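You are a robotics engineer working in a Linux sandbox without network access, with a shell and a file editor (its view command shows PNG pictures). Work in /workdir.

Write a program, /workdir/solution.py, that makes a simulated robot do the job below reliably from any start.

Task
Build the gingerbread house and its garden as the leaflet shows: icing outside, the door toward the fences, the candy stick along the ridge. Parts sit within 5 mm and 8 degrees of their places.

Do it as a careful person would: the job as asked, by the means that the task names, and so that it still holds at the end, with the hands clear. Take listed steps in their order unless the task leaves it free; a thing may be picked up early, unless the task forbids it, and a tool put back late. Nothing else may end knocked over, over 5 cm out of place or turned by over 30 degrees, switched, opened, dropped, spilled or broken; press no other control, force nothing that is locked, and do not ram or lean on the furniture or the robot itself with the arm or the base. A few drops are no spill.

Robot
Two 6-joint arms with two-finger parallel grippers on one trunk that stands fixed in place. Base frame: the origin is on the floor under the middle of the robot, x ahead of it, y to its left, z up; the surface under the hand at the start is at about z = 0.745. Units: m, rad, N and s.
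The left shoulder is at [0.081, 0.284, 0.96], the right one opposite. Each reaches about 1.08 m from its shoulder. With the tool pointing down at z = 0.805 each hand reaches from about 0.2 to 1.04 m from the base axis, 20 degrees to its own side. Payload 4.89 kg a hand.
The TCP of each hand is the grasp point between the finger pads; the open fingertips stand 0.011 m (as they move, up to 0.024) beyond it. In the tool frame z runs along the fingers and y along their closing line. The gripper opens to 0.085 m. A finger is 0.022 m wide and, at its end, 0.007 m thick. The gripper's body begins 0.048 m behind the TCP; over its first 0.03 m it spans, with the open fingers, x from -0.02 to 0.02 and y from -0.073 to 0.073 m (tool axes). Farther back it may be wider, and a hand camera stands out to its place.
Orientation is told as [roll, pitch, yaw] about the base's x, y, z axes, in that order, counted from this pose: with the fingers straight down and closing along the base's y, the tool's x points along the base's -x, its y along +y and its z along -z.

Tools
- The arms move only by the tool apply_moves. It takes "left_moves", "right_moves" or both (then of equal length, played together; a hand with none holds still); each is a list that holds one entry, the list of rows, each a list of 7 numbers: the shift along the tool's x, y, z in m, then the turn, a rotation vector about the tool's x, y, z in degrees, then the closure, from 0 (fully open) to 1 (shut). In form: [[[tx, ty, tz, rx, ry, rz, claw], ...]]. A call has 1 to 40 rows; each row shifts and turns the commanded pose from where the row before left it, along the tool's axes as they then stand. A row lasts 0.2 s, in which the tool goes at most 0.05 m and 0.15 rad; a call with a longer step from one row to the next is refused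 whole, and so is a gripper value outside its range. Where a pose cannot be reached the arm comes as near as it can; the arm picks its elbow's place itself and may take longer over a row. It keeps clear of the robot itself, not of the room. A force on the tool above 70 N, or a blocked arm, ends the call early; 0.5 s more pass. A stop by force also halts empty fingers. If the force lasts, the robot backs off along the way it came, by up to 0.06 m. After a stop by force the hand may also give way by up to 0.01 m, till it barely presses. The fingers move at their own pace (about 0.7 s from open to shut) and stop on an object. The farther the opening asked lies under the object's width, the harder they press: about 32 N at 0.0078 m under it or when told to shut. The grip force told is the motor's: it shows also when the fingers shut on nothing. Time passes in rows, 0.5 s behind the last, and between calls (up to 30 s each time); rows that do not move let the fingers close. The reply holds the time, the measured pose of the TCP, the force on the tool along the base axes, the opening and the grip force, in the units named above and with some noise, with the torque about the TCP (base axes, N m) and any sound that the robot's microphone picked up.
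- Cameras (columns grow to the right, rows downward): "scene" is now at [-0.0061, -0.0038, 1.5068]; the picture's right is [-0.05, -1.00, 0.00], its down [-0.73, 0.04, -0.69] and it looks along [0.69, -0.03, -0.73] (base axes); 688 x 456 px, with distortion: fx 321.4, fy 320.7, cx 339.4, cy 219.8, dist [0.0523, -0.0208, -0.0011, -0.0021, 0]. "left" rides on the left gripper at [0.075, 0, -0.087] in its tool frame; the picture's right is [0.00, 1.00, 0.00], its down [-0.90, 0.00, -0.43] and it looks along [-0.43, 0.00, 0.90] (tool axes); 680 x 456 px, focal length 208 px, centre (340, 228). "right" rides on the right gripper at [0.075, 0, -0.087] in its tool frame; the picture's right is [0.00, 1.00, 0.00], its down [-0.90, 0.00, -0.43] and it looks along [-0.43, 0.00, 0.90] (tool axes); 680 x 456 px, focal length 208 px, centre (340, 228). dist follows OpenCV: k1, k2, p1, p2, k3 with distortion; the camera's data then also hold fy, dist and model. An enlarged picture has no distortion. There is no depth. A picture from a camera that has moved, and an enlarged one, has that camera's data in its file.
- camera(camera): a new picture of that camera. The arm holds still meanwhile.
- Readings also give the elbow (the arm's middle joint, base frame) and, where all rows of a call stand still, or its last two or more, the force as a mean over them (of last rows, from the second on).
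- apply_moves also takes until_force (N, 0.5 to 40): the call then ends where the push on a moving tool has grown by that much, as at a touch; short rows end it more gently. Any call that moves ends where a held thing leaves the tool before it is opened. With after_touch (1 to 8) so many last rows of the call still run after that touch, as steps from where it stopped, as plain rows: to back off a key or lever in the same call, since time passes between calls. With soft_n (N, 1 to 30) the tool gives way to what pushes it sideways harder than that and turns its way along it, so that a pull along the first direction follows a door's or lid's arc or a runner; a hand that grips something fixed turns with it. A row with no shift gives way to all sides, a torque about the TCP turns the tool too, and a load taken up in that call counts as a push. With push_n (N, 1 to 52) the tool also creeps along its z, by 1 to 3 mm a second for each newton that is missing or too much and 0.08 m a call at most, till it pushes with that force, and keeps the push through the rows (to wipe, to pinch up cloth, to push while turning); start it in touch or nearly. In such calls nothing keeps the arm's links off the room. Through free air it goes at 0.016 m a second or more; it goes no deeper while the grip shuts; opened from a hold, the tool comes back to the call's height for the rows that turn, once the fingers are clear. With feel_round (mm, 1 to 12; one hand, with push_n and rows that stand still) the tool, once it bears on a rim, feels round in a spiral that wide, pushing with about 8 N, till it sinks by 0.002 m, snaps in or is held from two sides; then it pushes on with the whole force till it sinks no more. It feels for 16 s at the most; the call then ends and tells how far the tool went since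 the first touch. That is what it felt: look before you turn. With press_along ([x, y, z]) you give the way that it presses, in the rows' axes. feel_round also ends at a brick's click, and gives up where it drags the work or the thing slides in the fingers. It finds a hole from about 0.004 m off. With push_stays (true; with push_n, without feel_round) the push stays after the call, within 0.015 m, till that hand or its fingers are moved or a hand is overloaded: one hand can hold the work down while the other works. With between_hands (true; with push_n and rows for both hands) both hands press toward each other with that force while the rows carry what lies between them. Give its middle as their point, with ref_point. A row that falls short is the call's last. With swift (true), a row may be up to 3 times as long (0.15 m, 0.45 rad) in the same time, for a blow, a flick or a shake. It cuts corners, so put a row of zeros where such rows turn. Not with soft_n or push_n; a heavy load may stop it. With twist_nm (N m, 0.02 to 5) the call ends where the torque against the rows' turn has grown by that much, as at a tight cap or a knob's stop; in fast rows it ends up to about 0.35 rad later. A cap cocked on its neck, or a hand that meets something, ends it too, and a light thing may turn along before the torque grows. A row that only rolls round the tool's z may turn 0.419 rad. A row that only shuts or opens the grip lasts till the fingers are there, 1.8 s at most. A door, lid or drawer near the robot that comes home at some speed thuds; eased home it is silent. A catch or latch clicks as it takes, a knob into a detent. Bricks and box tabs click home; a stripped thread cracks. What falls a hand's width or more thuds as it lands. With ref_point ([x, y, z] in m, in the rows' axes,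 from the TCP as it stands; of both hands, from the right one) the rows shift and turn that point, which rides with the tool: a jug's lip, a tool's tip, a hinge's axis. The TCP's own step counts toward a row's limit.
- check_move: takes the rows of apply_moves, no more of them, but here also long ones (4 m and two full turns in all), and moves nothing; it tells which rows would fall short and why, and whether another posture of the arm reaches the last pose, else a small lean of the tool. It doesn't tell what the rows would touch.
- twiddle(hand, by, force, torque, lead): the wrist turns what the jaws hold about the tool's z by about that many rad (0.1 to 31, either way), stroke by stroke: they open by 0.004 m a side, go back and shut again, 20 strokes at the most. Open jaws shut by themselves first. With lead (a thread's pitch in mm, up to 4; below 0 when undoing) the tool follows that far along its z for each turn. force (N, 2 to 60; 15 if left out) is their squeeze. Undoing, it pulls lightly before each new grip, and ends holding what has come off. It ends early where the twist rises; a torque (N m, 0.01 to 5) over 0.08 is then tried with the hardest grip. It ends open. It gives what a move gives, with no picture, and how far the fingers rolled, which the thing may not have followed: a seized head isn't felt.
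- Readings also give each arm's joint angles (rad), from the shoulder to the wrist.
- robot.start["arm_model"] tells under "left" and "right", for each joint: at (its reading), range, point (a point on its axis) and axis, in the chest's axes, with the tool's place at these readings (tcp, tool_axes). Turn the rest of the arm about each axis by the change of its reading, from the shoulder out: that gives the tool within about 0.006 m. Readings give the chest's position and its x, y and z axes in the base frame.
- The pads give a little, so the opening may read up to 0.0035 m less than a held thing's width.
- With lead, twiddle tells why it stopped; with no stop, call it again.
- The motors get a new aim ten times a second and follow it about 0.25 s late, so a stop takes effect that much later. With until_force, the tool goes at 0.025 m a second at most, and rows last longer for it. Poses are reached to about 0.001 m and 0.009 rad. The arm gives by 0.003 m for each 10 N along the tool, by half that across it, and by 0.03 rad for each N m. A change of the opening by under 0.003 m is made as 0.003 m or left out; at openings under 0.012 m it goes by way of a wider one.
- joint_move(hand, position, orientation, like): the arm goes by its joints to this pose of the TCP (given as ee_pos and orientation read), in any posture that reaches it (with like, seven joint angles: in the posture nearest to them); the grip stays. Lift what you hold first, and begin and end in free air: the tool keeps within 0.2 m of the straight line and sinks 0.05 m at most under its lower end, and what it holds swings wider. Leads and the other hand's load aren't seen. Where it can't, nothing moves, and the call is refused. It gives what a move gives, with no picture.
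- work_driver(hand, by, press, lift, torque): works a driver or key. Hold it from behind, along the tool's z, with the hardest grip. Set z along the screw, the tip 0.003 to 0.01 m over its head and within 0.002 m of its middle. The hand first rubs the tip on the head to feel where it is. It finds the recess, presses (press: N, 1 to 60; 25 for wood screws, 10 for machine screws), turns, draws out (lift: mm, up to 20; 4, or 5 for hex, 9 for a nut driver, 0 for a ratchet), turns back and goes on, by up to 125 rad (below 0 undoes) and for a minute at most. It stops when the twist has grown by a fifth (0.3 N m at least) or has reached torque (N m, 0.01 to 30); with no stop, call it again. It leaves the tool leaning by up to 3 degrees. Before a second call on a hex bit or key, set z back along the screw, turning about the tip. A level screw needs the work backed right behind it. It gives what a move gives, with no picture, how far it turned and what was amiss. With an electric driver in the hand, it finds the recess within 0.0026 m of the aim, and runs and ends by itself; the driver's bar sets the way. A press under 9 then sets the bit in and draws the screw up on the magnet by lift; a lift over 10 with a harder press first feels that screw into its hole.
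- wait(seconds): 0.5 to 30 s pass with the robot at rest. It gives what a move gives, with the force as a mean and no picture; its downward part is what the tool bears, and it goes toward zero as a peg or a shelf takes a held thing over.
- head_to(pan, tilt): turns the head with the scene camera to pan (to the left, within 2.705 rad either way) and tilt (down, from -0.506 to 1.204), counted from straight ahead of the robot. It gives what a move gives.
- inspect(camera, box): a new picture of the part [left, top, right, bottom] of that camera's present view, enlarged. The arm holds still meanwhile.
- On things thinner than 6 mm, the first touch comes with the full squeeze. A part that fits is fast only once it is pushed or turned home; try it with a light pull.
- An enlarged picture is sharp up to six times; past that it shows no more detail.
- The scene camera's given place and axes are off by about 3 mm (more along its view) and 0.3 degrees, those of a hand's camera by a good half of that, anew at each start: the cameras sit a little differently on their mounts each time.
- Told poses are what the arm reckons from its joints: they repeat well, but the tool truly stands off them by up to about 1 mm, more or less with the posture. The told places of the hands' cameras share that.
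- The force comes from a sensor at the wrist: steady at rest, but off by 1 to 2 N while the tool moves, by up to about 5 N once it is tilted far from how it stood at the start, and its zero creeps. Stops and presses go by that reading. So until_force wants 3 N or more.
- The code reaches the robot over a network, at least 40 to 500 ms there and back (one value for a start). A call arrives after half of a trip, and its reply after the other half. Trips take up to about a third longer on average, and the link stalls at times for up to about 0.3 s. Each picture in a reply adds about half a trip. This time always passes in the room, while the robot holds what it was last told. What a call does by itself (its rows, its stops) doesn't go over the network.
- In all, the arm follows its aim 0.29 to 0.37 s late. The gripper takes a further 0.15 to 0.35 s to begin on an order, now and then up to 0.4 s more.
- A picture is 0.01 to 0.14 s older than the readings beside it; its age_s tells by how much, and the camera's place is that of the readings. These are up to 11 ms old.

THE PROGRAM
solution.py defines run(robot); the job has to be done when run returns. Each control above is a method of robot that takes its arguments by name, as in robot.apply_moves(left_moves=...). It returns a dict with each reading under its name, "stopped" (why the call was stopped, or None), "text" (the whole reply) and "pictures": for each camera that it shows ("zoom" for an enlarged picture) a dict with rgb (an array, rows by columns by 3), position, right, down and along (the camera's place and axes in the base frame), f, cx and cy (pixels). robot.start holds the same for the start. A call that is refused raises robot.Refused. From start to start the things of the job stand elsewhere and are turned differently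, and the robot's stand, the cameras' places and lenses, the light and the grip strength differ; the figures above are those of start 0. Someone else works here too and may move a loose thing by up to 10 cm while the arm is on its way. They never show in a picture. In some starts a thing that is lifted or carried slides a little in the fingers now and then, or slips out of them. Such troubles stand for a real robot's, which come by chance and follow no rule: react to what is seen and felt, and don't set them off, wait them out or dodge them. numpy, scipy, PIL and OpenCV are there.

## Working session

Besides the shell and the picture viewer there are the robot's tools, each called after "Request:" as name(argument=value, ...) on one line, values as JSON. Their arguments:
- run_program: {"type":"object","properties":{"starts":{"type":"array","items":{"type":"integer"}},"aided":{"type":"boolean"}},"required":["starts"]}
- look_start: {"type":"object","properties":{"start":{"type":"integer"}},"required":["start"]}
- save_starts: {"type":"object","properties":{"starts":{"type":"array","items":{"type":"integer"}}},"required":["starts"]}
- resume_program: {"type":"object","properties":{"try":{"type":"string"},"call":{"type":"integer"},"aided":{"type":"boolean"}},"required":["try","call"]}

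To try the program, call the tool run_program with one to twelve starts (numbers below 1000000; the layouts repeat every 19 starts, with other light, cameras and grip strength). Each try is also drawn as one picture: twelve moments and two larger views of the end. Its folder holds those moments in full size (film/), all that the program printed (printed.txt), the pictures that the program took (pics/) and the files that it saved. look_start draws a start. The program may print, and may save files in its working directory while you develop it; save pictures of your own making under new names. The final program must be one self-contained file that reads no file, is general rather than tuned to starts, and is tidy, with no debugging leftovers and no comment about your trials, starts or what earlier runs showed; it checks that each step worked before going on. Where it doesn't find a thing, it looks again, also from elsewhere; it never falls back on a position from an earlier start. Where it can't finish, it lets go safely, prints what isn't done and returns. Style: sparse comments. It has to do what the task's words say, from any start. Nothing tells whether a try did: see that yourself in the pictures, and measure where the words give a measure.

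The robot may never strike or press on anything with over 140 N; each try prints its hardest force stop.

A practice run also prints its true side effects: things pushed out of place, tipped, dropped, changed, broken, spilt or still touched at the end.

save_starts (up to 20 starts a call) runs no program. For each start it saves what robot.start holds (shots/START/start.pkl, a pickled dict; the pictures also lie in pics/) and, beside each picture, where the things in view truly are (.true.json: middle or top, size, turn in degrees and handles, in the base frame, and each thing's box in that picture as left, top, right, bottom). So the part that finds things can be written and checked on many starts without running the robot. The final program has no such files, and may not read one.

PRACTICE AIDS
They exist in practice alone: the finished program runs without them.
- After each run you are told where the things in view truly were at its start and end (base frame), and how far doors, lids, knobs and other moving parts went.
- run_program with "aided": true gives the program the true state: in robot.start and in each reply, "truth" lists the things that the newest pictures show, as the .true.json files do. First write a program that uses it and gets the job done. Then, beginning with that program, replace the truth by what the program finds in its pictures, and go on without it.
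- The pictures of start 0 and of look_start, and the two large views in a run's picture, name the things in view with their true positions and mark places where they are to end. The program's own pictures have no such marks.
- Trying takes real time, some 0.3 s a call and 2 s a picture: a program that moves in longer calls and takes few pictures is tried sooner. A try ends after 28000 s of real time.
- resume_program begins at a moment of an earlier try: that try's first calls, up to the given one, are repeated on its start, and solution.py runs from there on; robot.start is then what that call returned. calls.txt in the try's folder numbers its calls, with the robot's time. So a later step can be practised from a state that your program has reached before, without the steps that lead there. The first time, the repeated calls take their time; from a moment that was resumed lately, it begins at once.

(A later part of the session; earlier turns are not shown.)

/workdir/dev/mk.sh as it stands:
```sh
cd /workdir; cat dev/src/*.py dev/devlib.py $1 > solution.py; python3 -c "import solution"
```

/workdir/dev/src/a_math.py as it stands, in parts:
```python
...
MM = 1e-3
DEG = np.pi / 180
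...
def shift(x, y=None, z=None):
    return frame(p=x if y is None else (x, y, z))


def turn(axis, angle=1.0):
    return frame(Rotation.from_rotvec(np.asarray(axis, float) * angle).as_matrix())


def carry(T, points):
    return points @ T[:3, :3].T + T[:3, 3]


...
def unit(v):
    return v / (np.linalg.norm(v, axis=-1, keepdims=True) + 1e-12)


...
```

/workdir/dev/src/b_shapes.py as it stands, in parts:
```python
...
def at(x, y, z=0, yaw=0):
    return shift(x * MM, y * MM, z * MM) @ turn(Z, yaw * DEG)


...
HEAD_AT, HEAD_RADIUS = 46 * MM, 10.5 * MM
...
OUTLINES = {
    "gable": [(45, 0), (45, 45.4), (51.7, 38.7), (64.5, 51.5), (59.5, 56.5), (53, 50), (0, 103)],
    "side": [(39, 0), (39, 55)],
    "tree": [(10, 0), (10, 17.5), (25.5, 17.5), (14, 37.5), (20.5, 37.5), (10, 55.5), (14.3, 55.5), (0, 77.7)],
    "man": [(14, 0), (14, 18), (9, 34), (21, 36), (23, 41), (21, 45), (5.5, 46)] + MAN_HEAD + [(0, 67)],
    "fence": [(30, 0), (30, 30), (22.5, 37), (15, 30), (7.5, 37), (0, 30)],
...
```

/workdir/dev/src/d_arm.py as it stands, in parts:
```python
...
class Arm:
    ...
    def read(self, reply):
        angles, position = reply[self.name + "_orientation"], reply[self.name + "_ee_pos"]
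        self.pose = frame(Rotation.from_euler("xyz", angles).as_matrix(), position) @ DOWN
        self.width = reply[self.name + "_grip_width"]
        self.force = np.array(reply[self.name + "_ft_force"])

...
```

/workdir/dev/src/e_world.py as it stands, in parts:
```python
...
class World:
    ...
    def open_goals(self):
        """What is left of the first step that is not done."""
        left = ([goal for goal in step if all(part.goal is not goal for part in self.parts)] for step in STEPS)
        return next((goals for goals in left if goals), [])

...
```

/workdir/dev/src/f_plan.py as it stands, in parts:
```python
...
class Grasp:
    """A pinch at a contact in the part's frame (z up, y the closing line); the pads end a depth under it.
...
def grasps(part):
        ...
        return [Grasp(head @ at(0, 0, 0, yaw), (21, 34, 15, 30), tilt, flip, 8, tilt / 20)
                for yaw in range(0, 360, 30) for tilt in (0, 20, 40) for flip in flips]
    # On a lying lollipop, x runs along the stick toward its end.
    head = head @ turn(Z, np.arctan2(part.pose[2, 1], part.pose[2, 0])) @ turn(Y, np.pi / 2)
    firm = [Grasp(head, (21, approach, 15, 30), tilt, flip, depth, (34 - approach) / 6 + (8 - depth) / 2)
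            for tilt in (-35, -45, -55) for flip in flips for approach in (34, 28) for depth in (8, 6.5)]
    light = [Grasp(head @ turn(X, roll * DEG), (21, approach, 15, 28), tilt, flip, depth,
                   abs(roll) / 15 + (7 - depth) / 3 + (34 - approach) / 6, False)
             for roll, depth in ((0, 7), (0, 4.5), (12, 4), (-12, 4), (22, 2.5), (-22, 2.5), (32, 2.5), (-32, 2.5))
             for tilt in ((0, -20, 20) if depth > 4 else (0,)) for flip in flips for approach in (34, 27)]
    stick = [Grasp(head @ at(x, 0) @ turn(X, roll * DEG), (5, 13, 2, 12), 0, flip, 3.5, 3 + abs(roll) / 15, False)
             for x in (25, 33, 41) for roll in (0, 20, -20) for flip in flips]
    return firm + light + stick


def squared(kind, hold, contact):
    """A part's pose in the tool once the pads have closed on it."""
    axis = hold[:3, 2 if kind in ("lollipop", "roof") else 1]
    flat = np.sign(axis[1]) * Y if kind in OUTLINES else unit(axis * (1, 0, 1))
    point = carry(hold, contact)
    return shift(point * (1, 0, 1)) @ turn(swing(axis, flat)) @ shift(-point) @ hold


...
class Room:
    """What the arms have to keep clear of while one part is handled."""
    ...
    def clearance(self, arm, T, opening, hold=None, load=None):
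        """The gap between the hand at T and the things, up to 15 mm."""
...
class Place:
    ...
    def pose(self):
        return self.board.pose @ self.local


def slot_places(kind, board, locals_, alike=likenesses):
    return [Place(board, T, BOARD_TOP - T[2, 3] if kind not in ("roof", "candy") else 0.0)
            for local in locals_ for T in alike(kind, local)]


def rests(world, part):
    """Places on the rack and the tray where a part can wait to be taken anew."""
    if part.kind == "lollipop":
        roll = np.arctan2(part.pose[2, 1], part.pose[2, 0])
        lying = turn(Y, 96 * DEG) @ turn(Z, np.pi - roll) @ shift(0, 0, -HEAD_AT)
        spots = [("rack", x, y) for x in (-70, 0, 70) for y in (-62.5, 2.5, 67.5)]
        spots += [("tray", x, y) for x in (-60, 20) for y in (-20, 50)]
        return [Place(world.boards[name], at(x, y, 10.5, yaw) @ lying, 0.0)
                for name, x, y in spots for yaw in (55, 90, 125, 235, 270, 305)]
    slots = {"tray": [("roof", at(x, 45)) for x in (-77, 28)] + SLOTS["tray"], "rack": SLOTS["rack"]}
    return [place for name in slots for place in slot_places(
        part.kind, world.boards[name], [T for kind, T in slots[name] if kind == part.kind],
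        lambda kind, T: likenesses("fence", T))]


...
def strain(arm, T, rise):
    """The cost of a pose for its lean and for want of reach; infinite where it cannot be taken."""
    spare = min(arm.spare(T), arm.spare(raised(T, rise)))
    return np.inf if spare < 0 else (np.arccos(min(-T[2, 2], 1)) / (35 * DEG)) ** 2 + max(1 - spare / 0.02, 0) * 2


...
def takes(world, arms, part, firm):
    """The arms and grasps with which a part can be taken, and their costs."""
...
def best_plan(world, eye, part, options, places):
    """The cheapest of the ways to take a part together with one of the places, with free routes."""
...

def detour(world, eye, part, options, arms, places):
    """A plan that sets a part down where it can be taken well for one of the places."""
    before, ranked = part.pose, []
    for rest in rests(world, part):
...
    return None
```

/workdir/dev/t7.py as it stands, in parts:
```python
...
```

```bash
        part.pose = rest.pose
        grasp = grasps(part)[0]
        ease = min(strain(arm, rest.pose @ grasp.tool @ turn(Z, flip), 0.03) for arm in arms for flip in (0, np.pi))
        ranked.append((ease + 3 * np.linalg.norm(rest.pose[:3, 3] - before[:3, 3]), rest))
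    for ease, rest in sorted(ranked, key=lambda entry: entry[0])[:30]:
        part.pose = before
        first = best_plan(world, eye, part, options[:12], [rest])
        part.pose = rest.pose
        if first and best_plan(world, eye, part, takes(world, arms, part, True), places):
            part.pose = before
            return first
    part.pose = before
    return None
E
cat > dev/src/g_build.py <<'E'


# ---------------------------------------------------------------- the work

PECKS = [(0, 0), (0, 0), (1, 0), (-1, 0), (0, 0.8), (0, -0.8), (1.8, 0.4), (-1.8, -0.4), (1, -0.9), (-1, 0.9),
         (1, 1), (-1, -1), (2.6, 0), (-2.6, 0), (0, 1.7), (0, -1.7)]


class Builder:
    def __init__(self, robot):
        self.robot, self.world, self.calibrated = robot, World(), False
        self.arms = [Arm(robot, "left"), Arm(robot, "right")]
        self.cameras = {arm: Camera(robot, arm.name, robot.start["pictures"][arm.name], self.arms) for arm in self.arms}
        for arm in self.arms:
            arm.opening = 0.024
            arm.follow(arm.sweep([arm.posture(arm.pose), arm.posture(arm.home)]))
        robot.head_to(pan=0.0, tilt=0.85)
        self.scene = Camera(robot, "scene", robot.camera(camera="scene")["pictures"]["scene"], self.arms)

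    @property
    def base(self):
        return self.world.boards["base"]

    def travel(self, arm, T, stop_over=False, **options):
        """Takes a hand to a pose, or to high over it."""
        if T is not arm.home:
            self.park([other for other in self.arms if other is not arm])
        room = Room(self.world, arm.load)
        carried = round(max(arm.width if arm.load else 0, arm.opening), 3), arm.hold, arm.load
        if stop_over:
            T = arm.pose_of(room.aloft(arm, arm.posture(T), *carried))
        poses = room.route(arm, arm.pose, T, *carried)
        if poses is None:
            raise Trouble("there is no free way for the arm")
        if arm.follow(poses, **options):
            raise Trouble("the arm was stopped on its way")

    def park(self, arms):
        for arm in arms:
            if gap(arm.pose, arm.home)[0] > 0.02:
                self.travel(arm, arm.home)

    def look_over(self, arm, points, height, spin=0):
        """A view of the points from about over them, as near as the arm gets."""
        q = np.r_[points.mean(0)[:2], height + HAND, 0, np.pi / 2, spin * DEG]
        q[:2] -= 0.06 * arm.pose_of(q)[:2, 0]
        self.travel(arm, arm.pose_of(arm.drawn_in(q, 0.01)))
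        return self.cameras[arm].look(points)

    def nearest_arm(self, point):
        return min(self.arms, key=lambda arm: np.linalg.norm(arm.shoulder - point) + bool(arm.load))

    def overview(self):
        whole = np.vstack([around((0.72, y), 0.3, TABLE, 1.0) for y in (-0.38, 0.32)])
        tiles = [around((0.68, y), 0.22, TABLE, TABLE + 0.08) for y in (0.34, -0.04, -0.42)]
        return [self.scene.look(points) for points in (whole, *tiles)]

    def calibrate(self):
        """Finds the boards, and how the cameras truly sit, from views with the wrists turned."""
        if self.world.leaflet:
            self.park(self.arms)
        world, scene = World(), self.scene
        for camera in (scene, *self.cameras.values()):
            camera.pose = np.eye(4)
        views = self.overview()
        world.find_boards(views, SLOTS)
        self.world, views, boards = world, views[1:], list(world.boards.values())

        def adopt(true):
            change = level(true) @ inv(self.base.pose)
            scene.pose = inv(views[0].told) @ change @ views[0].told @ scene.pose
            for body in (*boards, *views[:3], *world.parts, world.leaflet):
                body.pose = change @ body.pose
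            for board in boards:
                board.pose, board.error = level(board.pose), slack((1.5, 1.5, 0), (0, 0, 0.4))

        adopt(self.base.pose)
        scene.balance(views, self.base)
        refine(views, boards, cameras=[scene])
        world.find_parts(views)
        for arm in self.arms:
            own = [self.look_over(arm, self.base.corners, *pose) for pose in ((0.93, -100), (1.02, 0), (0.93, 100))]
            self.cameras[arm].balance(own, self.base)
            fits = [locate([view], Body(self.base.shape, self.base.pose, slack((5, 5, 2), (0.2, 0.2, 0.6))))
                    for view in own]
            note('calib', [(fmt(f.pose), round(f.score, 2)) for f in fits])  # DEV
            if min(fit.score for fit in fits) < 0.6:
                raise Trouble("a hand's camera did not find the base")
            if arm is self.arms[0]:
                adopt(self.base.pose @ to_pose(np.mean([to_twist(inv(self.base.pose) @ fit.pose) for fit in fits], 0)))
            views += own
            refine(views, [self.base], world.others(self.base), [scene, *self.cameras.values()],
                   widths=(5, 3, 2, 1.3, 0.8))
            note('calib', fmt(self.base.pose), round(self.base.score, 2), fmt(scene.pose), fmt(self.cameras[arm].pose))  # DEV
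            if self.base.score < 0.88:
                raise Trouble("the cameras do not agree on the base")
        world.parts, self.calibrated = [], True

    def survey(self):
        """Looks over the table with the arms aside."""
        self.park(self.arms)
        world, held = self.world, [arm.load for arm in self.arms]
        views = self.overview()
        lost = [name for name, board in world.boards.items() if not world.track(views[1:], board, 2)]
        world.find_boards(views, lost)
        world.forget_gone(views[1:], held)
        world.find_parts(views[1:])
        show('survey', views[1:], world.others())  # DEV
        note('SURVEY missing', {k: world.missing(k) for k in COUNTS if world.missing(k)}, 'placed', sum(bool(p.goal) for p in world.parts))  # DEV

    def search(self, kind):
        """Looks for missing parts with the hands' cameras."""
        for y in (0.14, 0.38, -0.1, -0.36):
            for x in (0.56, 0.8):
                if self.world.missing(kind) > 0:
                    area = around((x, y), 0.17, TABLE, TABLE)
                    self.world.find_parts([self.look_over(self.nearest_arm(area.mean(0)), area, 0.97)])

    def study(self, part):
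        """Measures a loose part, or reads a wall's icing, from close by."""
        world, arm = self.world, self.nearest_arm(part.middle)
        area = np.vstack([part.corners, around(part.middle, 0.045, TABLE, TABLE)])
        self.park(self.arms)
        views = [self.scene.look(area)] + [
            self.look_over(arm, area + step * part.pose[:3, 1] * (part.board is not None), 0.89, spin)
            for step, spin in ((-0.06, -70), (0.06, 70))]
        part.expect(2.5, 6).fit(views, world.others(part))
        note('study', part.kind, part.middle / MM, part.pose[:3, 2], round(part.score, 2), round(part.match, 2), part.count, part.spread / slack(1, 1))  # DEV
        show('study_' + part.kind, views, [part], world.others())  # DEV
        if not part.seen:
            world.parts.remove(part)
            raise Trouble(f"a {part.kind} is not where it was")
        part.studied = True
        world.sort_out(views)

    def views_of(self, arm, points, both):
        """The hand's view of the points with what lies around them, and the head's."""
        centre = points.mean(0)
        views = [self.cameras[arm].look(np.vstack([points, around(centre, 0.09, TABLE, TABLE)]))]
        if both:
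            views.append(self.scene.look(np.vstack([points, around(centre, 0.05, TABLE, TABLE + 0.016)])))
        return views

    def recheck(self, arm, part, both):
        """Refits a part that is about to be taken."""
        world, views = self.world, self.views_of(arm, part.corners, both)
        if part.board and not world.track(views, part.board, 1.2):
            show('lost', views, [part.board], world.others())  # DEV
            raise Trouble("a board is not where it was")
        (part.expect_slot() if part.board else part.expect(1, 1.5)).fit(views, world.others(part))
        note('fetch', part.kind, fmt(part.pose), round(part.score, 2), round(part.match, 2), part.count)  # DEV
        show('fetch_' + part.kind, views, [part] + [part.board] * bool(part.board), world.others())  # DEV
        if not part.seen:
            world.parts.remove(part)
            raise Trouble(f"a {part.kind} is not where it was")

    def fetch(self, plan):
        arm, part, grasp = plan.arm, plan.part, plan.grasp
        arm.opening, rise = grasp.approach, rise_over(part, grasp)
        self.travel(arm, raised(part.pose @ grasp.tool, rise), stop_over=True)
        self.recheck(arm, part, False)
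        self.travel(arm, raised(part.pose @ grasp.tool, rise), until_force=6)
        self.recheck(arm, part, True)
        T = part.pose @ grasp.tool
        if Room(self.world, part).clearance(arm, T, grasp.approach) < 0.3 * MM:
            raise Trouble("there is no room for the fingers")
        arm.settle(raised(T, rise), 0.7 * MM)
        if arm.go(raised(T, 0.005), 0.004, until_force=5) or arm.go(T, 0.001, until_force=4) and arm.pose[2, 3] > T[2, 3] + 0.002:
            raise Trouble("the fingers met something")
        arm.grip(grasp.squeeze)
        if not grasp.width - 0.003 < arm.width < grasp.width + 0.002:
            arm.grip(grasp.approach)
            raise Trouble("the grip missed")
        arm.load, arm.grasp, arm.hold = part, grasp, squared(part.kind, inv(arm.pose) @ part.pose, grasp.contact)
        part.board = part.goal = None
        note('hold', fmt(inv(arm.pose) @ part.pose @ grasp.tool))  # DEV
        if arm.go(raised(arm.pose, 0.016), 0.004):
            raise Trouble("the part did not come up")

    def sight(self, arm, place, both):
        """Measures the held part and the place's board in the same pictures."""
        part, world = arm.load, self.world
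        part.pose = arm.pose @ arm.hold
        views = self.views_of(arm, np.vstack([part.corners, carry(place.pose, part.shape.corners)]), both)
        if not world.track(views, place.board, 1.2):
            show('lost', views, [place.board], world.others())  # DEV
            raise Trouble("a board is not where it was")
        give = 0.3 if part.kind in OUTLINES else 1.5
        trials = [Part(part.kind, part.pose) for _ in range(3)]
        for trial, (mm, deg) in zip(trials, ((0.5, 0.6), (1.8, 3), (5, 12))):
            trial.pivot = inv(arm.hold) @ shift(carry(arm.hold, arm.grasp.contact))
            trial.error = slack((mm, 0.25, mm), (give, deg, give))
            trial.fit(views, world.others(part))
        best = max(zip(trials, (0.06, 0.02, 0)), key=lambda entry: entry[0].score + entry[0].match / 3 + entry[1])[0]
        note('sight', part.kind, trials.index(best), *[f'\n     {fmt(inv(part.pose) @ t.pose)} {t.score:.2f} {t.match:.2f} {t.count}' for t in trials])  # DEV
        show('sight_' + part.kind, views, [best, place.board], world.others(part))  # DEV
        if not best.seen:
            raise Trouble("the part is not in the hand as it was")
        part.pose, arm.hold = best.pose, inv(arm.pose) @ best.pose

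    def insert(self, arm, place):
        """Sets the held part into its slot, trying beside it where it lands on the rim."""
        for count, (x, y) in enumerate(PECKS):
            if count % 3 == 2:
                self.sight(arm, place, True)
            seat = place.pose @ at(x, y) @ inv(arm.hold)
            arm.settle(raised(seat, place.depth + 0.003))
            note('over', (x, y), fmt(inv(place.pose) @ arm.pose @ arm.hold))  # DEV
            arm.go(raised(seat, -0.001), 0.0012, until_force=3)
            if 0.002 < arm.pose[2, 3] - seat[2, 3] < place.depth - 0.0025:
                arm.go(raised(arm.pose, seat[2, 3] - arm.pose[2, 3] - 0.001), 0.0012, until_force=8)
            note('down', fmt(inv(place.pose) @ arm.pose @ arm.hold))  # DEV
            if arm.load and arm.pose[2, 3] - seat[2, 3] < 0.004:
                return
            arm.go(raised(arm.pose, seat[2, 3] - arm.pose[2, 3] + place.depth + 0.003), 0.004)
        raise Trouble("the part did not go into its slot")

    def put(self, plan):
        arm, part, grasp, place, world = plan.arm, plan.part, plan.grasp, plan.place, self.world
        self.travel(arm, raised(place.pose @ inv(arm.hold), place.hover), stop_over=True)
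        self.sight(arm, place, False)
        self.travel(arm, raised(place.pose @ inv(arm.hold), place.hover), until_force=6)
        self.sight(arm, place, True)
        T = place.pose @ inv(arm.hold)
        if arm.spare(T) < -0.003 or Room(world, part).clearance(arm, T, grasp.release) < 0.2 * MM:
            raise Trouble("there is no room for the fingers")
        if place.depth:
            self.insert(arm, place)
        else:
            arm.settle(raised(T, 0.006), 0.7 * MM)
            arm.go(raised(T, 0.002 if part.kind == "candy" else -0.001), 0.0012, until_force=3)
            note('laid', fmt(inv(place.pose) @ arm.pose @ arm.hold))  # DEV
            if arm.pose[2, 3] > T[2, 3] + 0.004:
                raise Trouble("the part met something")
        arm.load = arm.hold = None
        part.pose, part.studied = place.pose, False
        part.board = place.board if place.depth or place.board is self.base else None
        arm.grip(grasp.release)
        arm.go(arm.pose_of(arm.drawn_in(arm.posture(raised(arm.pose, rise_over(part, grasp))))), 0.008)
        views = self.views_of(arm, part.corners, True)
        world.track(views, place.board, 1.2)
        (part.expect(0.9, 1.2) if place.depth else part.expect(2, 3)).fit(views, world.others(part))
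        note('placed', part.kind, fmt(inv(place.pose) @ part.pose), round(part.score, 2), round(part.match, 2))  # DEV
        show('placed_' + part.kind, views, [part, place.board], world.others())  # DEV
        if not part.seen:
            world.parts.remove(part)
            raise Trouble(f"a {part.kind} did not stay where it was put")
        part.studied = True
        world.sort_out(views)

    def next_plan(self, goals):
        """The best move toward one of the open places of a step."""
        world, eye, kind = self.world, self.scene.whole.pose[:3, 3], goals[0][0]
        holder = next((arm for arm in self.arms if arm.load), None)
        if holder:
            parts = [holder.load]
        else:
            self.search(kind)
            for part in [part for part in world.parts if part.kind == kind and not part.goal and not part.studied]:
                if kind in ("gable", "side") and not part.mark or kind != "roof" and not part.board:
                    self.study(part)
            marks = [goal[1] for goal in goals if goal[0] == kind]
            parts = [part for part in world.parts if part.kind == kind and not part.goal and part.mark in marks]
            parts = [part for part in parts if part.mark == marks[0]]
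        direct, indirect = [], []
        for part in parts:
            places = slot_places(part.kind, self.base, [goal[2] for goal in goals if goal[:2] == (part.kind, part.mark)])
            if holder:
                part.pose, grasp = holder.pose @ holder.hold, copy(holder.grasp)
                grasp.tool = inv(holder.hold)
                firm, options = [(holder, grasp, 0.0)] * grasp.firm, [(holder, grasp, 0.0)]
            else:
                options = takes(world, self.arms, part, False)
                firm = [option for option in options if option[1].firm]
            direct.append(best_plan(world, eye, part, firm, places))
            indirect.append((part, options, places))
        plan = min(filter(None, direct), key=lambda plan: plan.cost, default=None)
        for part, options, places in indirect:
            plan = plan or detour(world, eye, part, options, self.arms, places)
        if not plan:
            raise Trouble(f"no {kind} was found that can be moved to its place")
        note('PLAN', kind, plan.arm.name, round(plan.cost, 1), fmt(plan.grasp.tool), plan.grasp.approach, plan.grasp.release, 'to', fmt(plan.place.local), 'lean', [round(np.arccos(min(1, -(T @ plan.grasp.tool)[2, 2])) / DEG) for T in (plan.part.pose, plan.place.pose)])  # DEV
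        return plan

    def check_loads(self):
        for arm in self.arms:
            if arm.load and arm.width < arm.grasp.width - 0.003:
                note('LOST', arm.load.kind)  # DEV
                self.world.parts.remove(arm.load)
                arm.load = arm.hold = None
                arm.grip(arm.grasp.release)
            elif arm.load:
                arm.load.pose = arm.pose @ arm.hold

    def build(self):
        for _ in range(8):
            try:
                self.check_loads()
                if not self.calibrated:
                    self.calibrate()
                self.survey()
                if not self.world.open_goals():
                    return
                for _ in range(24):
                    if self.world.open_goals():
                        plan = self.next_plan(self.world.open_goals())
                        if not plan.arm.load:
                            self.fetch(plan)
                        self.put(plan)
            except (Trouble, self.robot.Refused) as trouble:
                note('TROUBLE', trouble)  # DEV
                print(f"Looking again: {trouble}.")
        print("Not done:", ", ".join(goal[0] for goal in self.world.open_goals()))


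def run(robot):
    robot = Recorder(robot)  # DEV
    Builder(robot).build()
E
python3 - <<'E'
p='/workdir/dev/src/a_math.py'; s=open(p).read()
s=s.replace("from functools import","from copy import copy\nfrom functools import"); open(p,'w').write(s)
p='/workdir/dev/src/d_arm.py'; s=open(p).read()
s=s.replace("self.opening, self.load, self.hold = OPEN, None, None","self.opening, self.load, self.grasp, self.hold = OPEN, None, None, None")
s=s.replace('''            n = int(max(worst / (0.042, 0.13))) + 1
''','''            n = int(np.ceil(max(worst / (0.042, 0.13)) - 0.02))
''')
open(p,'w').write(s)
E
cat > dev/t7.py <<'E'
exec(open('/workdir/dev/t.py').read())
def note(*a): pass
class Rb: pass
rb=Rb(); rb.start=pickle.load(open('/workdir/shots/0/start.pkl','rb'))
arms=[Arm(rb,n) for n in ('left','right')]
import json
def truth(s):
    th={}
    for f in glob.glob(f'/workdir/shots/{s}/pics/*.true.json'):
        for t in json.load(open(f))['things']: th[(t['name'],tuple(t['centre']))]=t
    return list(th.values())
def layout(s):
    w=World(); th=truth(s); P=lambda t:shift(*t['centre'][:2],FLOOR)@turn(Z,t['yaw']*DEG)
    get=lambda n:[t for t in th if n in t['name']]
    w.boards={'base':Body(SHAPES['base'],P(get('house base')[0])),'rack':Body(SHAPES['rack'],P(get('door')[0])@at(50,-35)),'tray':Body(SHAPES['tray'],P(get('candy')[0])@at(-103,-45))}
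    b=w.boards['base']
    w.parts=[Part(k,w.boards[n].pose@p,w.boards[n]) for n in ('rack','tray') for k,p in SLOTS[n] if k!='lollipop']+[Part('roof',P(t)) for t in get('gingerbread roof')]
    w.parts[0].mark='window'; w.parts[1].mark='door'; w.parts[2].mark=w.parts[3].mark='windows'
    for t in get('lolli'):
        if not t['tilt']: w.parts.append(Part('lollipop',P(t),w.boards['rack'])); continue
        best=None
        if s<12:
            B,L,ps=pickle.load(open(f'/workdir/dev/world{s}.pkl','rb')); M=b.pose@inv(B['base'])
            c=[M@p for k,p in ps if k=='lollipop' and np.linalg.norm(t['centre']-carry(M@p,np.array([0,0,0.029])))<0.02]
            if c: best=np.arctan2(c[0][1,2],c[0][0,2])
        if best is None: best=(t['yaw']-90)*DEG
        T=shift(t['centre'])@turn(Z,best)@turn(Y,t['tilt']*DEG)@shift(0,0,-0.029); h=carry(T,np.array([0,0,HEAD_AT]))
        w.parts.append(Part('lollipop',shift(0,0,w.ground(h)+HEAD_RADIUS-h[2])@T))
    if s<12:
        B,L,ps=pickle.load(open(f'/workdir/dev/world{s}.pkl','rb')); w.leaflet=Body(SHAPES['leaflet'],b.pose@inv(B['base'])@L)
    else: w.leaflet=Body(SHAPES['leaflet'],shift(max(0.89,b.corners[:,0].max()+0.045),b.pose[1,3],FLOOR)@at(0,0,0,-90))
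    for p in w.parts: p.studied=True
    B=Builder.__new__(Builder); B.world=w; B.arms=arms; B.scene=Rb(); B.scene.whole=Rb(); B.scene.whole.pose=shift(0,0,1.507)
    return B
lean=lambda T:np.arccos(min(1,-T[2,2]))/DEG
def play(B,out):
    w=B.world
    for _ in range(20):
        if not w.open_goals(): break
        try: pl=B.next_plan(w.open_goals())
        except Trouble as e: out.append('NONE '+w.open_goals()[0][0]); break
        part=pl.part
        out.append(f'{part.kind[0]}{"" if pl.place.board is B.base else "*"}:{pl.arm.name[0].upper()}{lean(part.pose@pl.grasp.tool):.0f}/{lean(pl.place.pose@pl.grasp.tool):.0f}({pl.cost:.0f})')
        part.pose,part.board=pl.place.pose,pl.place.board; w.sort_out([])
if __name__=='__main__' and 't7' in sys.argv[0]:
  for s in [int(a) for a in sys.argv[1:]] or range(19):
    B=layout(s); out=[]; t0=time.time(); play(B,out)
    print(s,' '.join(out),round(time.time()-t0),flush=True)
E
(python3 dev/t7.py 0 1 2 3 4 5 6 7 8 9 > /tmp/a.txt 2>&1 &) ; python3 dev/t7.py 10 11 12 13 14 15 16 17 18 > /tmp/b.txt 2>&1; sleep 20; cat /tmp/a.txt /tmp/b.txt
```

```text
0 g:L0/0(0) g:L15/15(1) s:L0/0(0) s:L0/0(0) r:R0/45(2) r:R30/15(5) c:R0/0(1) t:L0/0(0) t:R0/0(1) m:L15/15(3) NONE lollipop 8
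1 g:L0/0(0) g:L0/0(0) s:L0/0(0) s:L0/0(0) r:R0/45(2) r:R15/30(3) c:R0/0(1) t:L0/0(0) t:L0/0(0) m:L15/15(3) l:R38/55(4) NONE lollipop 9
2 g:L0/0(0) g:L0/0(0) s:L0/0(0) s:L0/0(0) r:R0/45(2) r:R15/30(4) c:R0/0(1) t:L0/0(0) t:R0/0(0) m:L15/15(3) l:L0/0(0) NONE lollipop 14
3 g:L0/0(0) g:L0/0(0) s:L0/0(0) s:L0/0(0) r:R0/45(2) r:R0/45(2) c:R0/0(1) t:L0/0(0) t:R0/0(0) m:L15/15(3) l:L0/0(0) l*:L23/26(3) l:L51/45(6) f:R0/0(0) f:R0/0(1) 17
4 g:L0/0(0) g:L0/0(0) s:L0/0(0) s:L0/0(0) r:R0/45(2) r:R0/45(2) c:R0/0(1) t:L0/0(0) t:L0/0(0) m:L15/15(3) l*:L12/13(4) l:L51/45(4) NONE lollipop 11
5 g:L0/0(0) g:L0/0(0) s:L0/0(0) s:L0/0(0) r:L0/45(2) r:R0/45(3) c:R0/0(1) t:L0/0(0) t:L0/0(0) m:L15/15(3) l:L48/45(4) l:L48/45(4) f:L0/0(0) f:R0/0(1) 11
6 g:L0/0(0) g:L15/15(1) s:L0/0(0) s:R0/0(0) r:R0/45(2) r:L15/30(3) c:R0/0(1) t:L0/0(0) t:R0/0(0) m:L15/15(3) l:R42/55(8) NONE lollipop 9
7 g:L0/0(0) g:L15/15(2) s:L0/0(0) s:R0/0(0) r:R0/45(2) r:R0/45(2) c:R0/0(1) t:L0/0(0) t:R0/0(0) m:R15/15(3) l:L0/0(0) NONE lollipop 9
8 g:L0/0(0) g:L0/0(0) s:L0/0(0) s:L0/0(0) r:R0/45(2) r:R15/30(3) c:R0/0(1) t:L0/0(0) t:L0/0(0) m:L15/15(3) l:L38/55(5) NONE lollipop 10
9 g:L0/0(0) g:L15/15(1) s:L0/0(0) s:R0/0(0) r:R0/45(2) r:R30/15(5) c:R0/0(1) t:L0/0(0) t:R0/0(0) m:L15/15(3) l:L50/45(4) NONE lollipop 8
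10 g:L0/0(0) g:L0/0(0) s:L0/0(0) s:L0/0(0) r:R0/45(2) r:R15/30(3) c:R0/0(1) t:L0/0(0) t:L0/0(0) m:R15/15(3) l:L50/45(4) NONE lollipop 9
11 g:L0/0(0) g:L0/0(0) s:L0/0(0) s:L0/0(0) r:R0/45(2) r:R0/45(2) c:R0/0(1) t:L0/0(0) t:L0/0(0) m:L15/15(3) l:L0/0(0) NONE lollipop 9
12 g:L0/0(0) g:L15/15(1) s:L0/0(0) s:R0/0(0) r:R0/45(2) r:R15/30(5) c:R0/0(1) t:L0/0(0) t:R0/0(0) m:L15/15(3) l:R48/45(4) l*:L12/13(4) l:L51/45(4) f:R0/0(0) f:R0/0(1) 12
13 g:L0/0(0) g:L0/0(0) s:L0/0(0) s:L0/0(0) r:R0/45(2) r:R30/15(5) c:R0/0(1) t:L0/0(0) t:R0/0(0) m:R15/15(3) l:L48/45(4) NONE lollipop 9
14 g:R0/0(0) g:R15/15(1) s:R0/0(0) s:R0/0(0) r:R0/45(2) r:R0/45(2) c:R0/0(1) t:L0/0(0) t:R0/0(0) m:R15/15(3) l:R48/45(5) l:L54/35(7) f:R0/0(0) f:R0/0(1) 10
15 g:L0/0(0) g:L0/0(0) s:L0/0(0) s:L0/0(0) r:R0/45(2) r:R30/15(5) c:R0/0(1) t:L0/0(0) t:L0/0(0) m:R15/15(3) l:L48/45(4) l*:L12/13(5) l:L51/45(4) f:L0/0(0) f:R0/0(1) 13
16 g:L0/0(0) g:L0/0(0) s:L0/0(0) s:L0/0(0) r:R0/45(2) r:R15/30(3) c:R0/0(1) t:L0/0(0) t:L0/0(0) m:L15/15(3) l*:L17/14(3) l:L41/55(6) NONE lollipop 10
17 g:L0/0(0) g:L0/0(0) s:L0/0(0) s:L0/0(0) r:R0/45(2) r:R15/30(4) c:R0/0(1) t:L0/0(0) t:L0/0(1) m:L15/15(3) l:L48/45(4) NONE lollipop 9
18 g:L0/0(0) g:L0/0(0) s:L0/0(0) s:L0/0(0) r:L0/45(2) r:R0/45(2) c:R0/0(1) t:L0/0(0) t:L0/0(0) m:L15/15(3) l:R43/55(5) l*:L17/14(3) l:L51/45(4) f:L0/0(0) f:R0/0(1) 12
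```

```bash
cd /workdir; cat > dev/t8.py <<'E'
exec(open('/workdir/dev/t7.py').read())
for s in [int(a) for a in sys.argv[1:]]:
    B=layout(s); out=[]; play(B,out); w=B.world; print(s,out[-3:])
    goals=w.open_goals(); places=slot_places('lollipop',B.base,[g[2] for g in goals if g[0]=='lollipop'])
    for part in w.parts:
        if part.kind!='lollipop' or part.goal: continue
        o=takes(w,arms,part,False)
        print(' head',carry(part.pose,np.array([0,0,HEAD_AT]))/MM,'rack',carry(inv(w.boards['rack'].pose)@part.pose,np.array([[0,0,HEAD_AT],[0,0,0]])).ravel()/MM,'options',len(o),sum(g.firm for a,g,c in o),[round(c,1) for a,g,c in o[:3]])
        before=part.pose; R=rests(w,part); n1=n2=0
        for r in R[::5]:
            part.pose=before; f=best_plan(w,np.array([0,0,1.5]),part,o[:12],[r]); part.pose=r.pose; t=takes(w,arms,part,True); n1+=bool(f); n2+=bool(t)
        print('  first',n1,'second takes',n2,'of',len(R[::5]))
        part.pose=before
        room=Room(w,part)
        for g in grasps(part)[:24:4]:
            print('  ',[[ (int(sum(strain(a,p.pose@g.tool,0.018)<99 for p in places)), int(sum(strain(a,p.pose@g.tool,0.018)<99 and room.clearance(a,p.pose@g.tool,g.release)>0.0009 for p in places)))] for a in arms],end='')
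        print()
E
python3 dev/t8.py 0 1 2 4 7 9
```

```text
0 ['t:R0/0(1)', 'm:L15/15(3)', 'NONE lollipop']
 head [706.27 237.43 761.5 ] rack [26.09  1.5  10.5  71.25 -6.93 12.91] options 6 0 [np.float64(5.1), np.float64(5.1), np.float64(5.1)]
  first 2 second takes 16 of 16
   [[(26, 16)], [(31, 16)]]   [[(30, 18)], [(34, 18)]]   [[(30, 19)], [(37, 21)]]   [[(32, 21)], [(37, 23)]]   [[(35, 33)], [(39, 35)]]   [[(36, 28)], [(39, 29)]]
 head [574.48 159.05 761.5 ] rack [ 113.47 -124.5    10.5   155.76 -106.58   12.91] options 36 0 [np.float64(3.0), np.float64(3.0), np.float64(3.0)]
  first 5 second takes 15 of 16
   [[(26, 16)], [(31, 16)]]   [[(30, 18)], [(34, 18)]]   [[(30, 19)], [(37, 21)]]   [[(32, 21)], [(37, 23)]]   [[(35, 33)], [(39, 35)]]   [[(36, 28)], [(39, 29)]]
1 ['m:L15/15(3)', 'l:R38/55(4)', 'NONE lollipop']
 head [612.13 104.08 755.5 ] rack [140.92 -37.87   4.5  135.72   7.77   6.91] options 12 0 [np.float64(5.8), np.float64(5.8), np.float64(5.8)]
  first 5 second takes 16 of 16
   [[(18, 12)], [(15, 8)]]   [[(19, 13)], [(16, 9)]]   [[(21, 15)], [(17, 9)]]   [[(22, 16)], [(18, 10)]]   [[(23, 21)], [(19, 17)]]   [[(22, 18)], [(20, 14)]]
2 ['m:L15/15(3)', 'l:L0/0(0)', 'NONE lollipop']
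 head [722.54  89.83 755.5 ] rack [155.17  72.54   4.5  165.53  27.79   6.91] options 0 0 []
  first 0 second takes 16 of 16
   [[(15, 11)], [(14, 8)]]   [[(17, 13)], [(15, 9)]]   [[(19, 14)], [(15, 8)]]   [[(20, 15)], [(16, 9)]]   [[(23, 21)], [(17, 15)]]   [[(22, 18)], [(18, 12)]]
4 ['l*:L12/13(4)', 'l:L51/45(4)', 'NONE lollipop']
 head [588.58 180.37 761.5 ] rack [ 80.08 -69.03  10.5   39.7  -90.84  13.71] options 0 0 []
  first 0 second takes 16 of 16
   [[(12, 3)], [(23, 13)]]   [[(14, 2)], [(21, 9)]]   [[(14, 7)], [(23, 15)]]   [[(15, 7)], [(21, 13)]]   [[(15, 13)], [(23, 21)]]   [[(16, 10)], [(22, 16)]]
7 ['m:R15/15(3)', 'l:L0/0(0)', 'NONE lollipop']
 head [629.85  95.04 761.5 ] rack [101.43 -66.83  10.5   55.82 -72.33  12.91] options 12 0 [np.float64(5.2), np.float64(5.2), np.float64(5.2)]
  first 5 second takes 15 of 16
   [[(9, 4)], [(21, 10)]]   [[(11, 5)], [(21, 11)]]   [[(9, 4)], [(23, 14)]]   [[(11, 5)], [(22, 14)]]   [[(10, 9)], [(23, 21)]]   [[(12, 9)], [(22, 17)]]
9 ['m:L15/15(3)', 'l:L50/45(4)', 'NONE lollipop']
 head [579.2   93.45 761.5 ] rack [ 101.55 -120.8    10.5   146.06 -132.17   12.91] options 28 0 [np.float64(3.0), np.float64(3.0), np.float64(3.0)]
  first 5 second takes 15 of 16
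   [[(9, 5)], [(10, 2)]]   [[(11, 5)], [(12, 2)]]   [[(9, 5)], [(11, 4)]]   [[(11, 5)], [(12, 4)]]   [[(10, 10)], [(12, 10)]]   [[(11, 7)], [(13, 7)]]
```

```bash
cd /workdir; python3 - <<'E'
p='dev/src/f_plan.py'; s=open(p).read()
def rep(a,b):
    global s
    assert a in s,a
    s=s.replace(a,b)
rep("((0, 7), (0, 4.5), (12, 4), (-12, 4), (22, 2.5), (-22, 2.5), (32, 2.5), (-32, 2.5))","((0, 7), (0, 4.5), (9, 4), (-9, 4), (16, 2.5), (-16, 2.5))")
rep('''    return firm + light + stick
''','''    ends = [Grasp(head @ at(17, y, 0, 90) @ turn(X, pitch * DEG), (58, 65, 53, 64), 0, flip, depth,
                  4 + abs(y) / 6 + (5 - depth) / 3, False)
            for y in (0, -6, 6) for depth in (5, 2.5) for pitch in (0,) for flip in flips]
    return firm + light + stick + ends
'''.replace(" @ turn(X, pitch * DEG)","").replace(" for pitch in (0,)",""))
rep('''        lying = turn(Y, 96 * DEG) @ turn(Z, np.pi - roll) @ shift(0, 0, -HEAD_AT)
''','''        lying = [turn(Y, tilt * DEG) @ turn(Z, np.pi - roll) @ shift(0, 0, -HEAD_AT) for tilt in (96, 106)]
''')
rep('''at(x, y, 10.5, yaw) @ lying, 0.0)
                for name, x, y in spots for yaw in (55, 90, 125, 235, 270, 305)]''','''at(x, y, 10.5, yaw) @ at(-4, 0) @ T, 0.0)
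                for name, x, y in spots for yaw in (55, 90, 125, 235, 270, 305) for T in lying]''')
a=s.index('def detour(')
s=s[:a]+'''def detour(world, eye, part, options, arms, places):
    """A plan that sets a part down where it can be taken well for one of the places."""
    before, ranked = part.pose, []
    for rest in rests(world, part):
        part.pose = rest.pose
        T = rest.pose @ grasps(part)[0].tool
        ease = min(strain(arm, T @ turn(Z, flip), 0.03) for arm in arms for flip in (0, np.pi))
        ranked.append((ease + 3 * np.linalg.norm(rest.pose[:3, 3] - before[:3, 3]), rest))
    plans = []
    for ease, rest in sorted(ranked, key=lambda entry: entry[0]):
        part.pose = before
        first = len(plans) < 4 and best_plan(world, eye, part, options, [rest])
        part.pose = rest.pose
        second = first and best_plan(world, eye, part, takes(world, arms, part, True), places)
        if second:
            first.cost += second.cost
            plans.append(first)
    part.pose = before
    return min(plans, key=lambda plan: plan.cost, default=None)
'''
rep('''    axis = hold[:3, 2 if kind in ("lollipop", "roof") else 1]
    flat = np.sign(axis[1]) * Y if kind in OUTLINES else unit(axis * (1, 0, 1))
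''','''    axis = hold[:3, 2 if kind in ("lollipop", "roof") else 1]
    flat = np.sign(axis[1]) * Y if abs(axis[1]) > 0.7 else unit(axis * (1, 0, 1))
''')
open(p,'w').write(s)
p='dev/t7.py'; s=open(p).read()
rep('''({pl.cost:.0f})')''','''({pl.cost:.0f})'+('' if pl.grasp.firm else f'w{pl.grasp.width/MM:.0f}'))''')
rep('''print(s,' '.join(out),''','''print(s,' '.join(out[10:]),''')
open(p,'w').write(s)
E
(python3 dev/t7.py 0 1 2 3 4 5 6 7 8 9 > /tmp/a.txt 2>&1 &) ; python3 dev/t7.py 10 11 12 13 14 15 16 17 18 > /tmp/b.txt 2>&1; sleep 30; cat /tmp/a.txt /tmp/b.txt
```

```text
0 l*:L3/6(11)w58 l:R51/45(4) l*:L16/17(9)w21 l:L51/45(4) f:L0/0(0) f:R0/0(1) 22
1 l:R38/55(4) l*:L3/6(13)w58 l:L51/45(6) f:L0/0(0) f:R0/0(1) 16
2 l:L0/0(0) NONE lollipop 15
3 l:L0/0(0) l*:R17/14(5)w21 l:L51/45(4) f:R0/0(0) f:R0/0(1) 21
4 l*:L4/6(11)w58 l:L51/45(4) l*:L9/11(8)w21 l:L51/45(4) f:L0/0(0) f:R0/0(1) 23
5 l:L48/45(4) l:L48/45(4) f:L0/0(0) f:R0/0(1) 10
6 l:R42/55(8) l*:L3/6(11)w58 l:L51/45(4) f:L0/0(0) f:R0/0(1) 16
7 l:L0/0(0) l*:L3/6(11)w58 l:L41/55(4) f:R0/0(0) f:R0/0(1) 16
8 l:L38/55(5) l*:R3/6(7)w5 l:R51/45(4) f:L0/0(0) f:R0/0(1) 20
9 l:L50/45(4) l*:L3/6(12)w58 l:L51/45(4) f:R0/0(0) f:R0/0(1) 13
10 l:L50/45(4) l*:R3/6(12)w58 l:R51/45(4) f:L0/0(0) f:R0/0(1) 17
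11 l:L0/0(0) l*:L3/6(13)w58 l:L51/45(4) f:L0/0(0) f:R0/0(1) 16
12 l:R48/45(4) l*:L16/17(9)w21 l:L51/45(4) f:R0/0(0) f:R0/0(1) 15
13 l:L48/45(4) l*:L16/17(11)w21 l:R51/45(4) f:R0/0(0) f:R0/0(1) 18
14 l:R48/45(5) l:L54/35(7) f:R0/0(0) f:R0/0(1) 10
15 l:L48/45(4) l*:L16/17(10)w21 l:L51/45(4) f:L0/0(0) f:R0/0(1) 16
16 l*:L23/26(9)w21 l:L51/45(6) l*:L3/6(10)w58 l:L51/45(4) f:L0/0(0) f:R0/0(1) 19
17 l:L48/45(4) l*:R3/6(10)w58 l:L51/45(4) f:R0/0(0) f:R0/0(1) 15
18 l:R43/55(5) l*:R9/11(7)w21 l:L51/45(4) f:L0/0(0) f:R0/0(1) 15
```

```bash
cd /workdir; sh dev/mk.sh
```

```text
(no output)
```

Request:
run_program(starts=[5,1,0])

```text
start 5: the program ran to its end; ended at 149 s after 77 calls; force stops 0; side effects: none; picture: runs/014_start5/film.png
truly, at the start (base frame, m): slotted house base middle [0.623, 0.012, 0.753], turned 177.0 degrees; door gable middle [0.706, 0.41, 0.802], turned -87.0 degrees; window gable middle [0.771, 0.413, 0.802], turned -87.0 degrees; gingerbread side middle [0.641, 0.407, 0.778], turned -87.0 degrees; gingerbread side middle [0.576, 0.404, 0.778], turned -87.0 degrees; gingerbread tree middle [0.777, 0.278, 0.79], turned -87.0 degrees; gingerbread tree middle [0.712, 0.275, 0.79], turned -87.0 degrees; red lollipop middle [0.674, 0.173, 0.756], turned -154.0 degrees; red lollipop middle [0.515, 0.209, 0.756], turned 85.0 degrees; gingerbread man middle [0.647, 0.272, 0.784], turned -87.0 degrees; gingerbread fence middle [0.573, -0.213, 0.769], turned -83.0 degrees; gingerbread fence middle [0.585, -0.317, 0.769], turned -83.0 degrees; gingerbread roof middle [0.705, -0.18, 0.761], turned -83.0 degrees; gingerbread roof middle [0.717, -0.284, 0.761], turned -83.0 degrees; candy stick middle [0.725, -0.359, 0.765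], turned -83.0 degrees; roof board middle [0.669, -0.262, 0.755], turned -83.0 degrees
truly, at the end (base frame, m): slotted house base middle [0.623, 0.012, 0.753], turned 177.0 degrees; door gable middle [0.706, 0.41, 0.802], turned -87.0 degrees; window gable middle [0.771, 0.413, 0.802], turned -87.0 degrees; gingerbread side middle [0.641, 0.407, 0.778], turned -87.0 degrees; gingerbread side middle [0.576, 0.404, 0.778], turned -87.0 degrees; gingerbread tree middle [0.777, 0.278, 0.79], turned -87.0 degrees; gingerbread tree middle [0.712, 0.275, 0.79], turned -87.0 degrees; red lollipop middle [0.674, 0.173, 0.756], turned -154.0 degrees; red lollipop middle [0.515, 0.209, 0.756], turned 85.0 degrees; gingerbread man middle [0.647, 0.272, 0.784], turned -87.0 degrees; gingerbread fence middle [0.573, -0.213, 0.769], turned -83.0 degrees; gingerbread fence middle [0.585, -0.317, 0.769], turned -83.0 degrees; gingerbread roof middle [0.705, -0.18, 0.761], turned -83.0 degrees; gingerbread roof middle [0.717, -0.284, 0.761], turned -83.0 degrees; candy stick middle [0.725, -0.359, 0.765], turned -83.0 degrees; gable board middle [0.673, 0.358, 0.753], turned -87.0 degrees
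Looking again: a gable is not where it was.
Looking again: a gable is not where it was.
Looking again: a gable is not where it was.
Looking again: a gable is not where it was.
Looking again: a gable is not where it was.
Looking again: a gable is not where it was.
Looking again: a gable is not where it was.
Looking again: a gable is not where it was.
Not done: gable, gable

start 1: the program ran to its end; ended at 137 s after 77 calls; force stops 0; side effects: none; picture: runs/014_start1/film.png
truly, at the start (base frame, m): slotted house base middle [0.701, -0.058, 0.753], turned -93.0 degrees; door gable middle [0.685, 0.295, 0.802], turned -90.0 degrees; window gable middle [0.75, 0.295, 0.802], turned -90.0 degrees; gingerbread side middle [0.62, 0.295, 0.778], turned -90.0 degrees; gingerbread side middle [0.555, 0.295, 0.778], turned -90.0 degrees; gingerbread tree middle [0.75, 0.16, 0.79], turned -90.0 degrees; gingerbread tree middle [0.685, 0.16, 0.79], turned -90.0 degrees; red lollipop middle [0.53, -0.013, 0.756], turned 61.0 degrees; red lollipop middle [0.629, 0.106, 0.756], turned -83.0 degrees; gingerbread man middle [0.62, 0.16, 0.784], turned -90.0 degrees; gingerbread fence middle [0.524, -0.29, 0.769], turned -90.0 degrees; gingerbread fence middle [0.524, -0.395, 0.769], turned -90.0 degrees; gingerbread roof middle [0.659, -0.272, 0.761], turned -90.0 degrees; gingerbread roof middle [0.659, -0.377, 0.761], turned -90.0 degrees; candy stick middle [0.659, -0.453, 0.765], turned -90.0 degrees; gable board middle [0.65, 0.245, 0.753], turned -90.0 degrees
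truly, at the end (base frame, m): slotted house base middle [0.701, -0.058, 0.753], turned -93.0 degrees; door gable middle [0.685, 0.295, 0.802], turned -90.0 degrees; window gable middle [0.75, 0.295, 0.802], turned -90.0 degrees; gingerbread side middle [0.62, 0.295, 0.778], turned -90.0 degrees; gingerbread side middle [0.555, 0.295, 0.778], turned -90.0 degrees; gingerbread tree middle [0.75, 0.16, 0.79], turned -90.0 degrees; gingerbread tree middle [0.685, 0.16, 0.79], turned -90.0 degrees; red lollipop middle [0.53, -0.013, 0.756], turned 61.0 degrees; red lollipop middle [0.629, 0.106, 0.756], turned -83.0 degrees; gingerbread man middle [0.62, 0.16, 0.784], turned -90.0 degrees; gingerbread fence middle [0.524, -0.29, 0.769], turned -90.0 degrees; gingerbread fence middle [0.524, -0.395, 0.769], turned -90.0 degrees; gingerbread roof middle [0.659, -0.272, 0.761], turned -90.0 degrees; gingerbread roof middle [0.659, -0.377, 0.761], turned -90.0 degrees; candy stick middle [0.659, -0.453, 0.765], turned -90.0 degrees; gable board middle [0.65, 0.245, 0.753], turned -90.0 degrees
Looking again: a gable is not where it was.
Looking again: a gable is not where it was.
Looking again: a gable is not where it was.
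Looking again: a gable is not where it was.
Looking again: a gable is not where it was.
Looking again: a gable is not where it was.
Looking again: a gable is not where it was.
Looking again: a gable is not where it was.
Not done: gable, gable

start 0: the program ran to its end; ended at 177 s after 77 calls; force stops 0; side effects: none; picture: runs/014_start0/film.png
truly, at the start (base frame, m): slotted house base middle [0.751, -0.052, 0.753], turned -98.0 degrees; door gable middle [0.745, 0.311, 0.802], turned -94.0 degrees; window gable middle [0.81, 0.306, 0.802], turned -94.0 degrees; gingerbread side middle [0.68, 0.316, 0.778], turned -94.0 degrees; gingerbread side middle [0.615, 0.321, 0.778], turned -94.0 degrees; gingerbread tree middle [0.799, 0.171, 0.79], turned -94.0 degrees; gingerbread tree middle [0.734, 0.176, 0.79], turned -94.0 degrees; red lollipop middle [0.702, 0.221, 0.762], turned 159.0 degrees; red lollipop middle [0.58, 0.143, 0.762], turned -174.0 degrees; gingerbread man middle [0.669, 0.181, 0.784], turned -94.0 degrees; gingerbread fence middle [0.574, -0.288, 0.769], turned -90.0 degrees; gingerbread fence middle [0.573, -0.393, 0.769], turned -90.0 degrees; gingerbread roof middle [0.709, -0.271, 0.761], turned -90.0 degrees; gingerbread roof middle [0.708, -0.376, 0.761], turned -90.0 degrees; candy stick middle [0.707, -0.452, 0.765], turned -90.0 degrees; roof board middle [0.663, -0.349, 0.755], turned -90.0 degrees
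truly, at the end (base frame, m): slotted house base middle [0.751, -0.052, 0.753], turned -98.0 degrees; door gable middle [0.745, 0.311, 0.802], turned -94.0 degrees; window gable middle [0.81, 0.306, 0.802], turned -94.0 degrees; gingerbread side middle [0.68, 0.316, 0.778], turned -94.0 degrees; gingerbread side middle [0.615, 0.321, 0.778], turned -94.0 degrees; gingerbread tree middle [0.799, 0.171, 0.79], turned -94.0 degrees; gingerbread tree middle [0.734, 0.176, 0.79], turned -94.0 degrees; red lollipop middle [0.702, 0.221, 0.762], turned 159.0 degrees; red lollipop middle [0.58, 0.143, 0.762], turned -174.0 degrees; gingerbread man middle [0.669, 0.181, 0.784], turned -94.0 degrees; gingerbread fence middle [0.574, -0.288, 0.769], turned -90.0 degrees; gingerbread fence middle [0.573, -0.393, 0.769], turned -90.0 degrees; gingerbread roof middle [0.709, -0.271, 0.761], turned -90.0 degrees; gingerbread roof middle [0.708, -0.376, 0.761], turned -90.0 degrees; candy stick middle [0.707, -0.452, 0.765], turned -90.0 degrees; gable board middle [0.706, 0.264, 0.753], turned -94.0 degrees
Looking again: a gable is not where it was.
Looking again: a gable is not where it was.
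Looking again: a gable is not where it was.
Looking again: a gable is not where it was.
Looking again: a gable is not where it was.
Looking again: a gable is not where it was.
Looking again: a gable is not where it was.
Looking again: a gable is not where it was.
Not done: gable, gable
```

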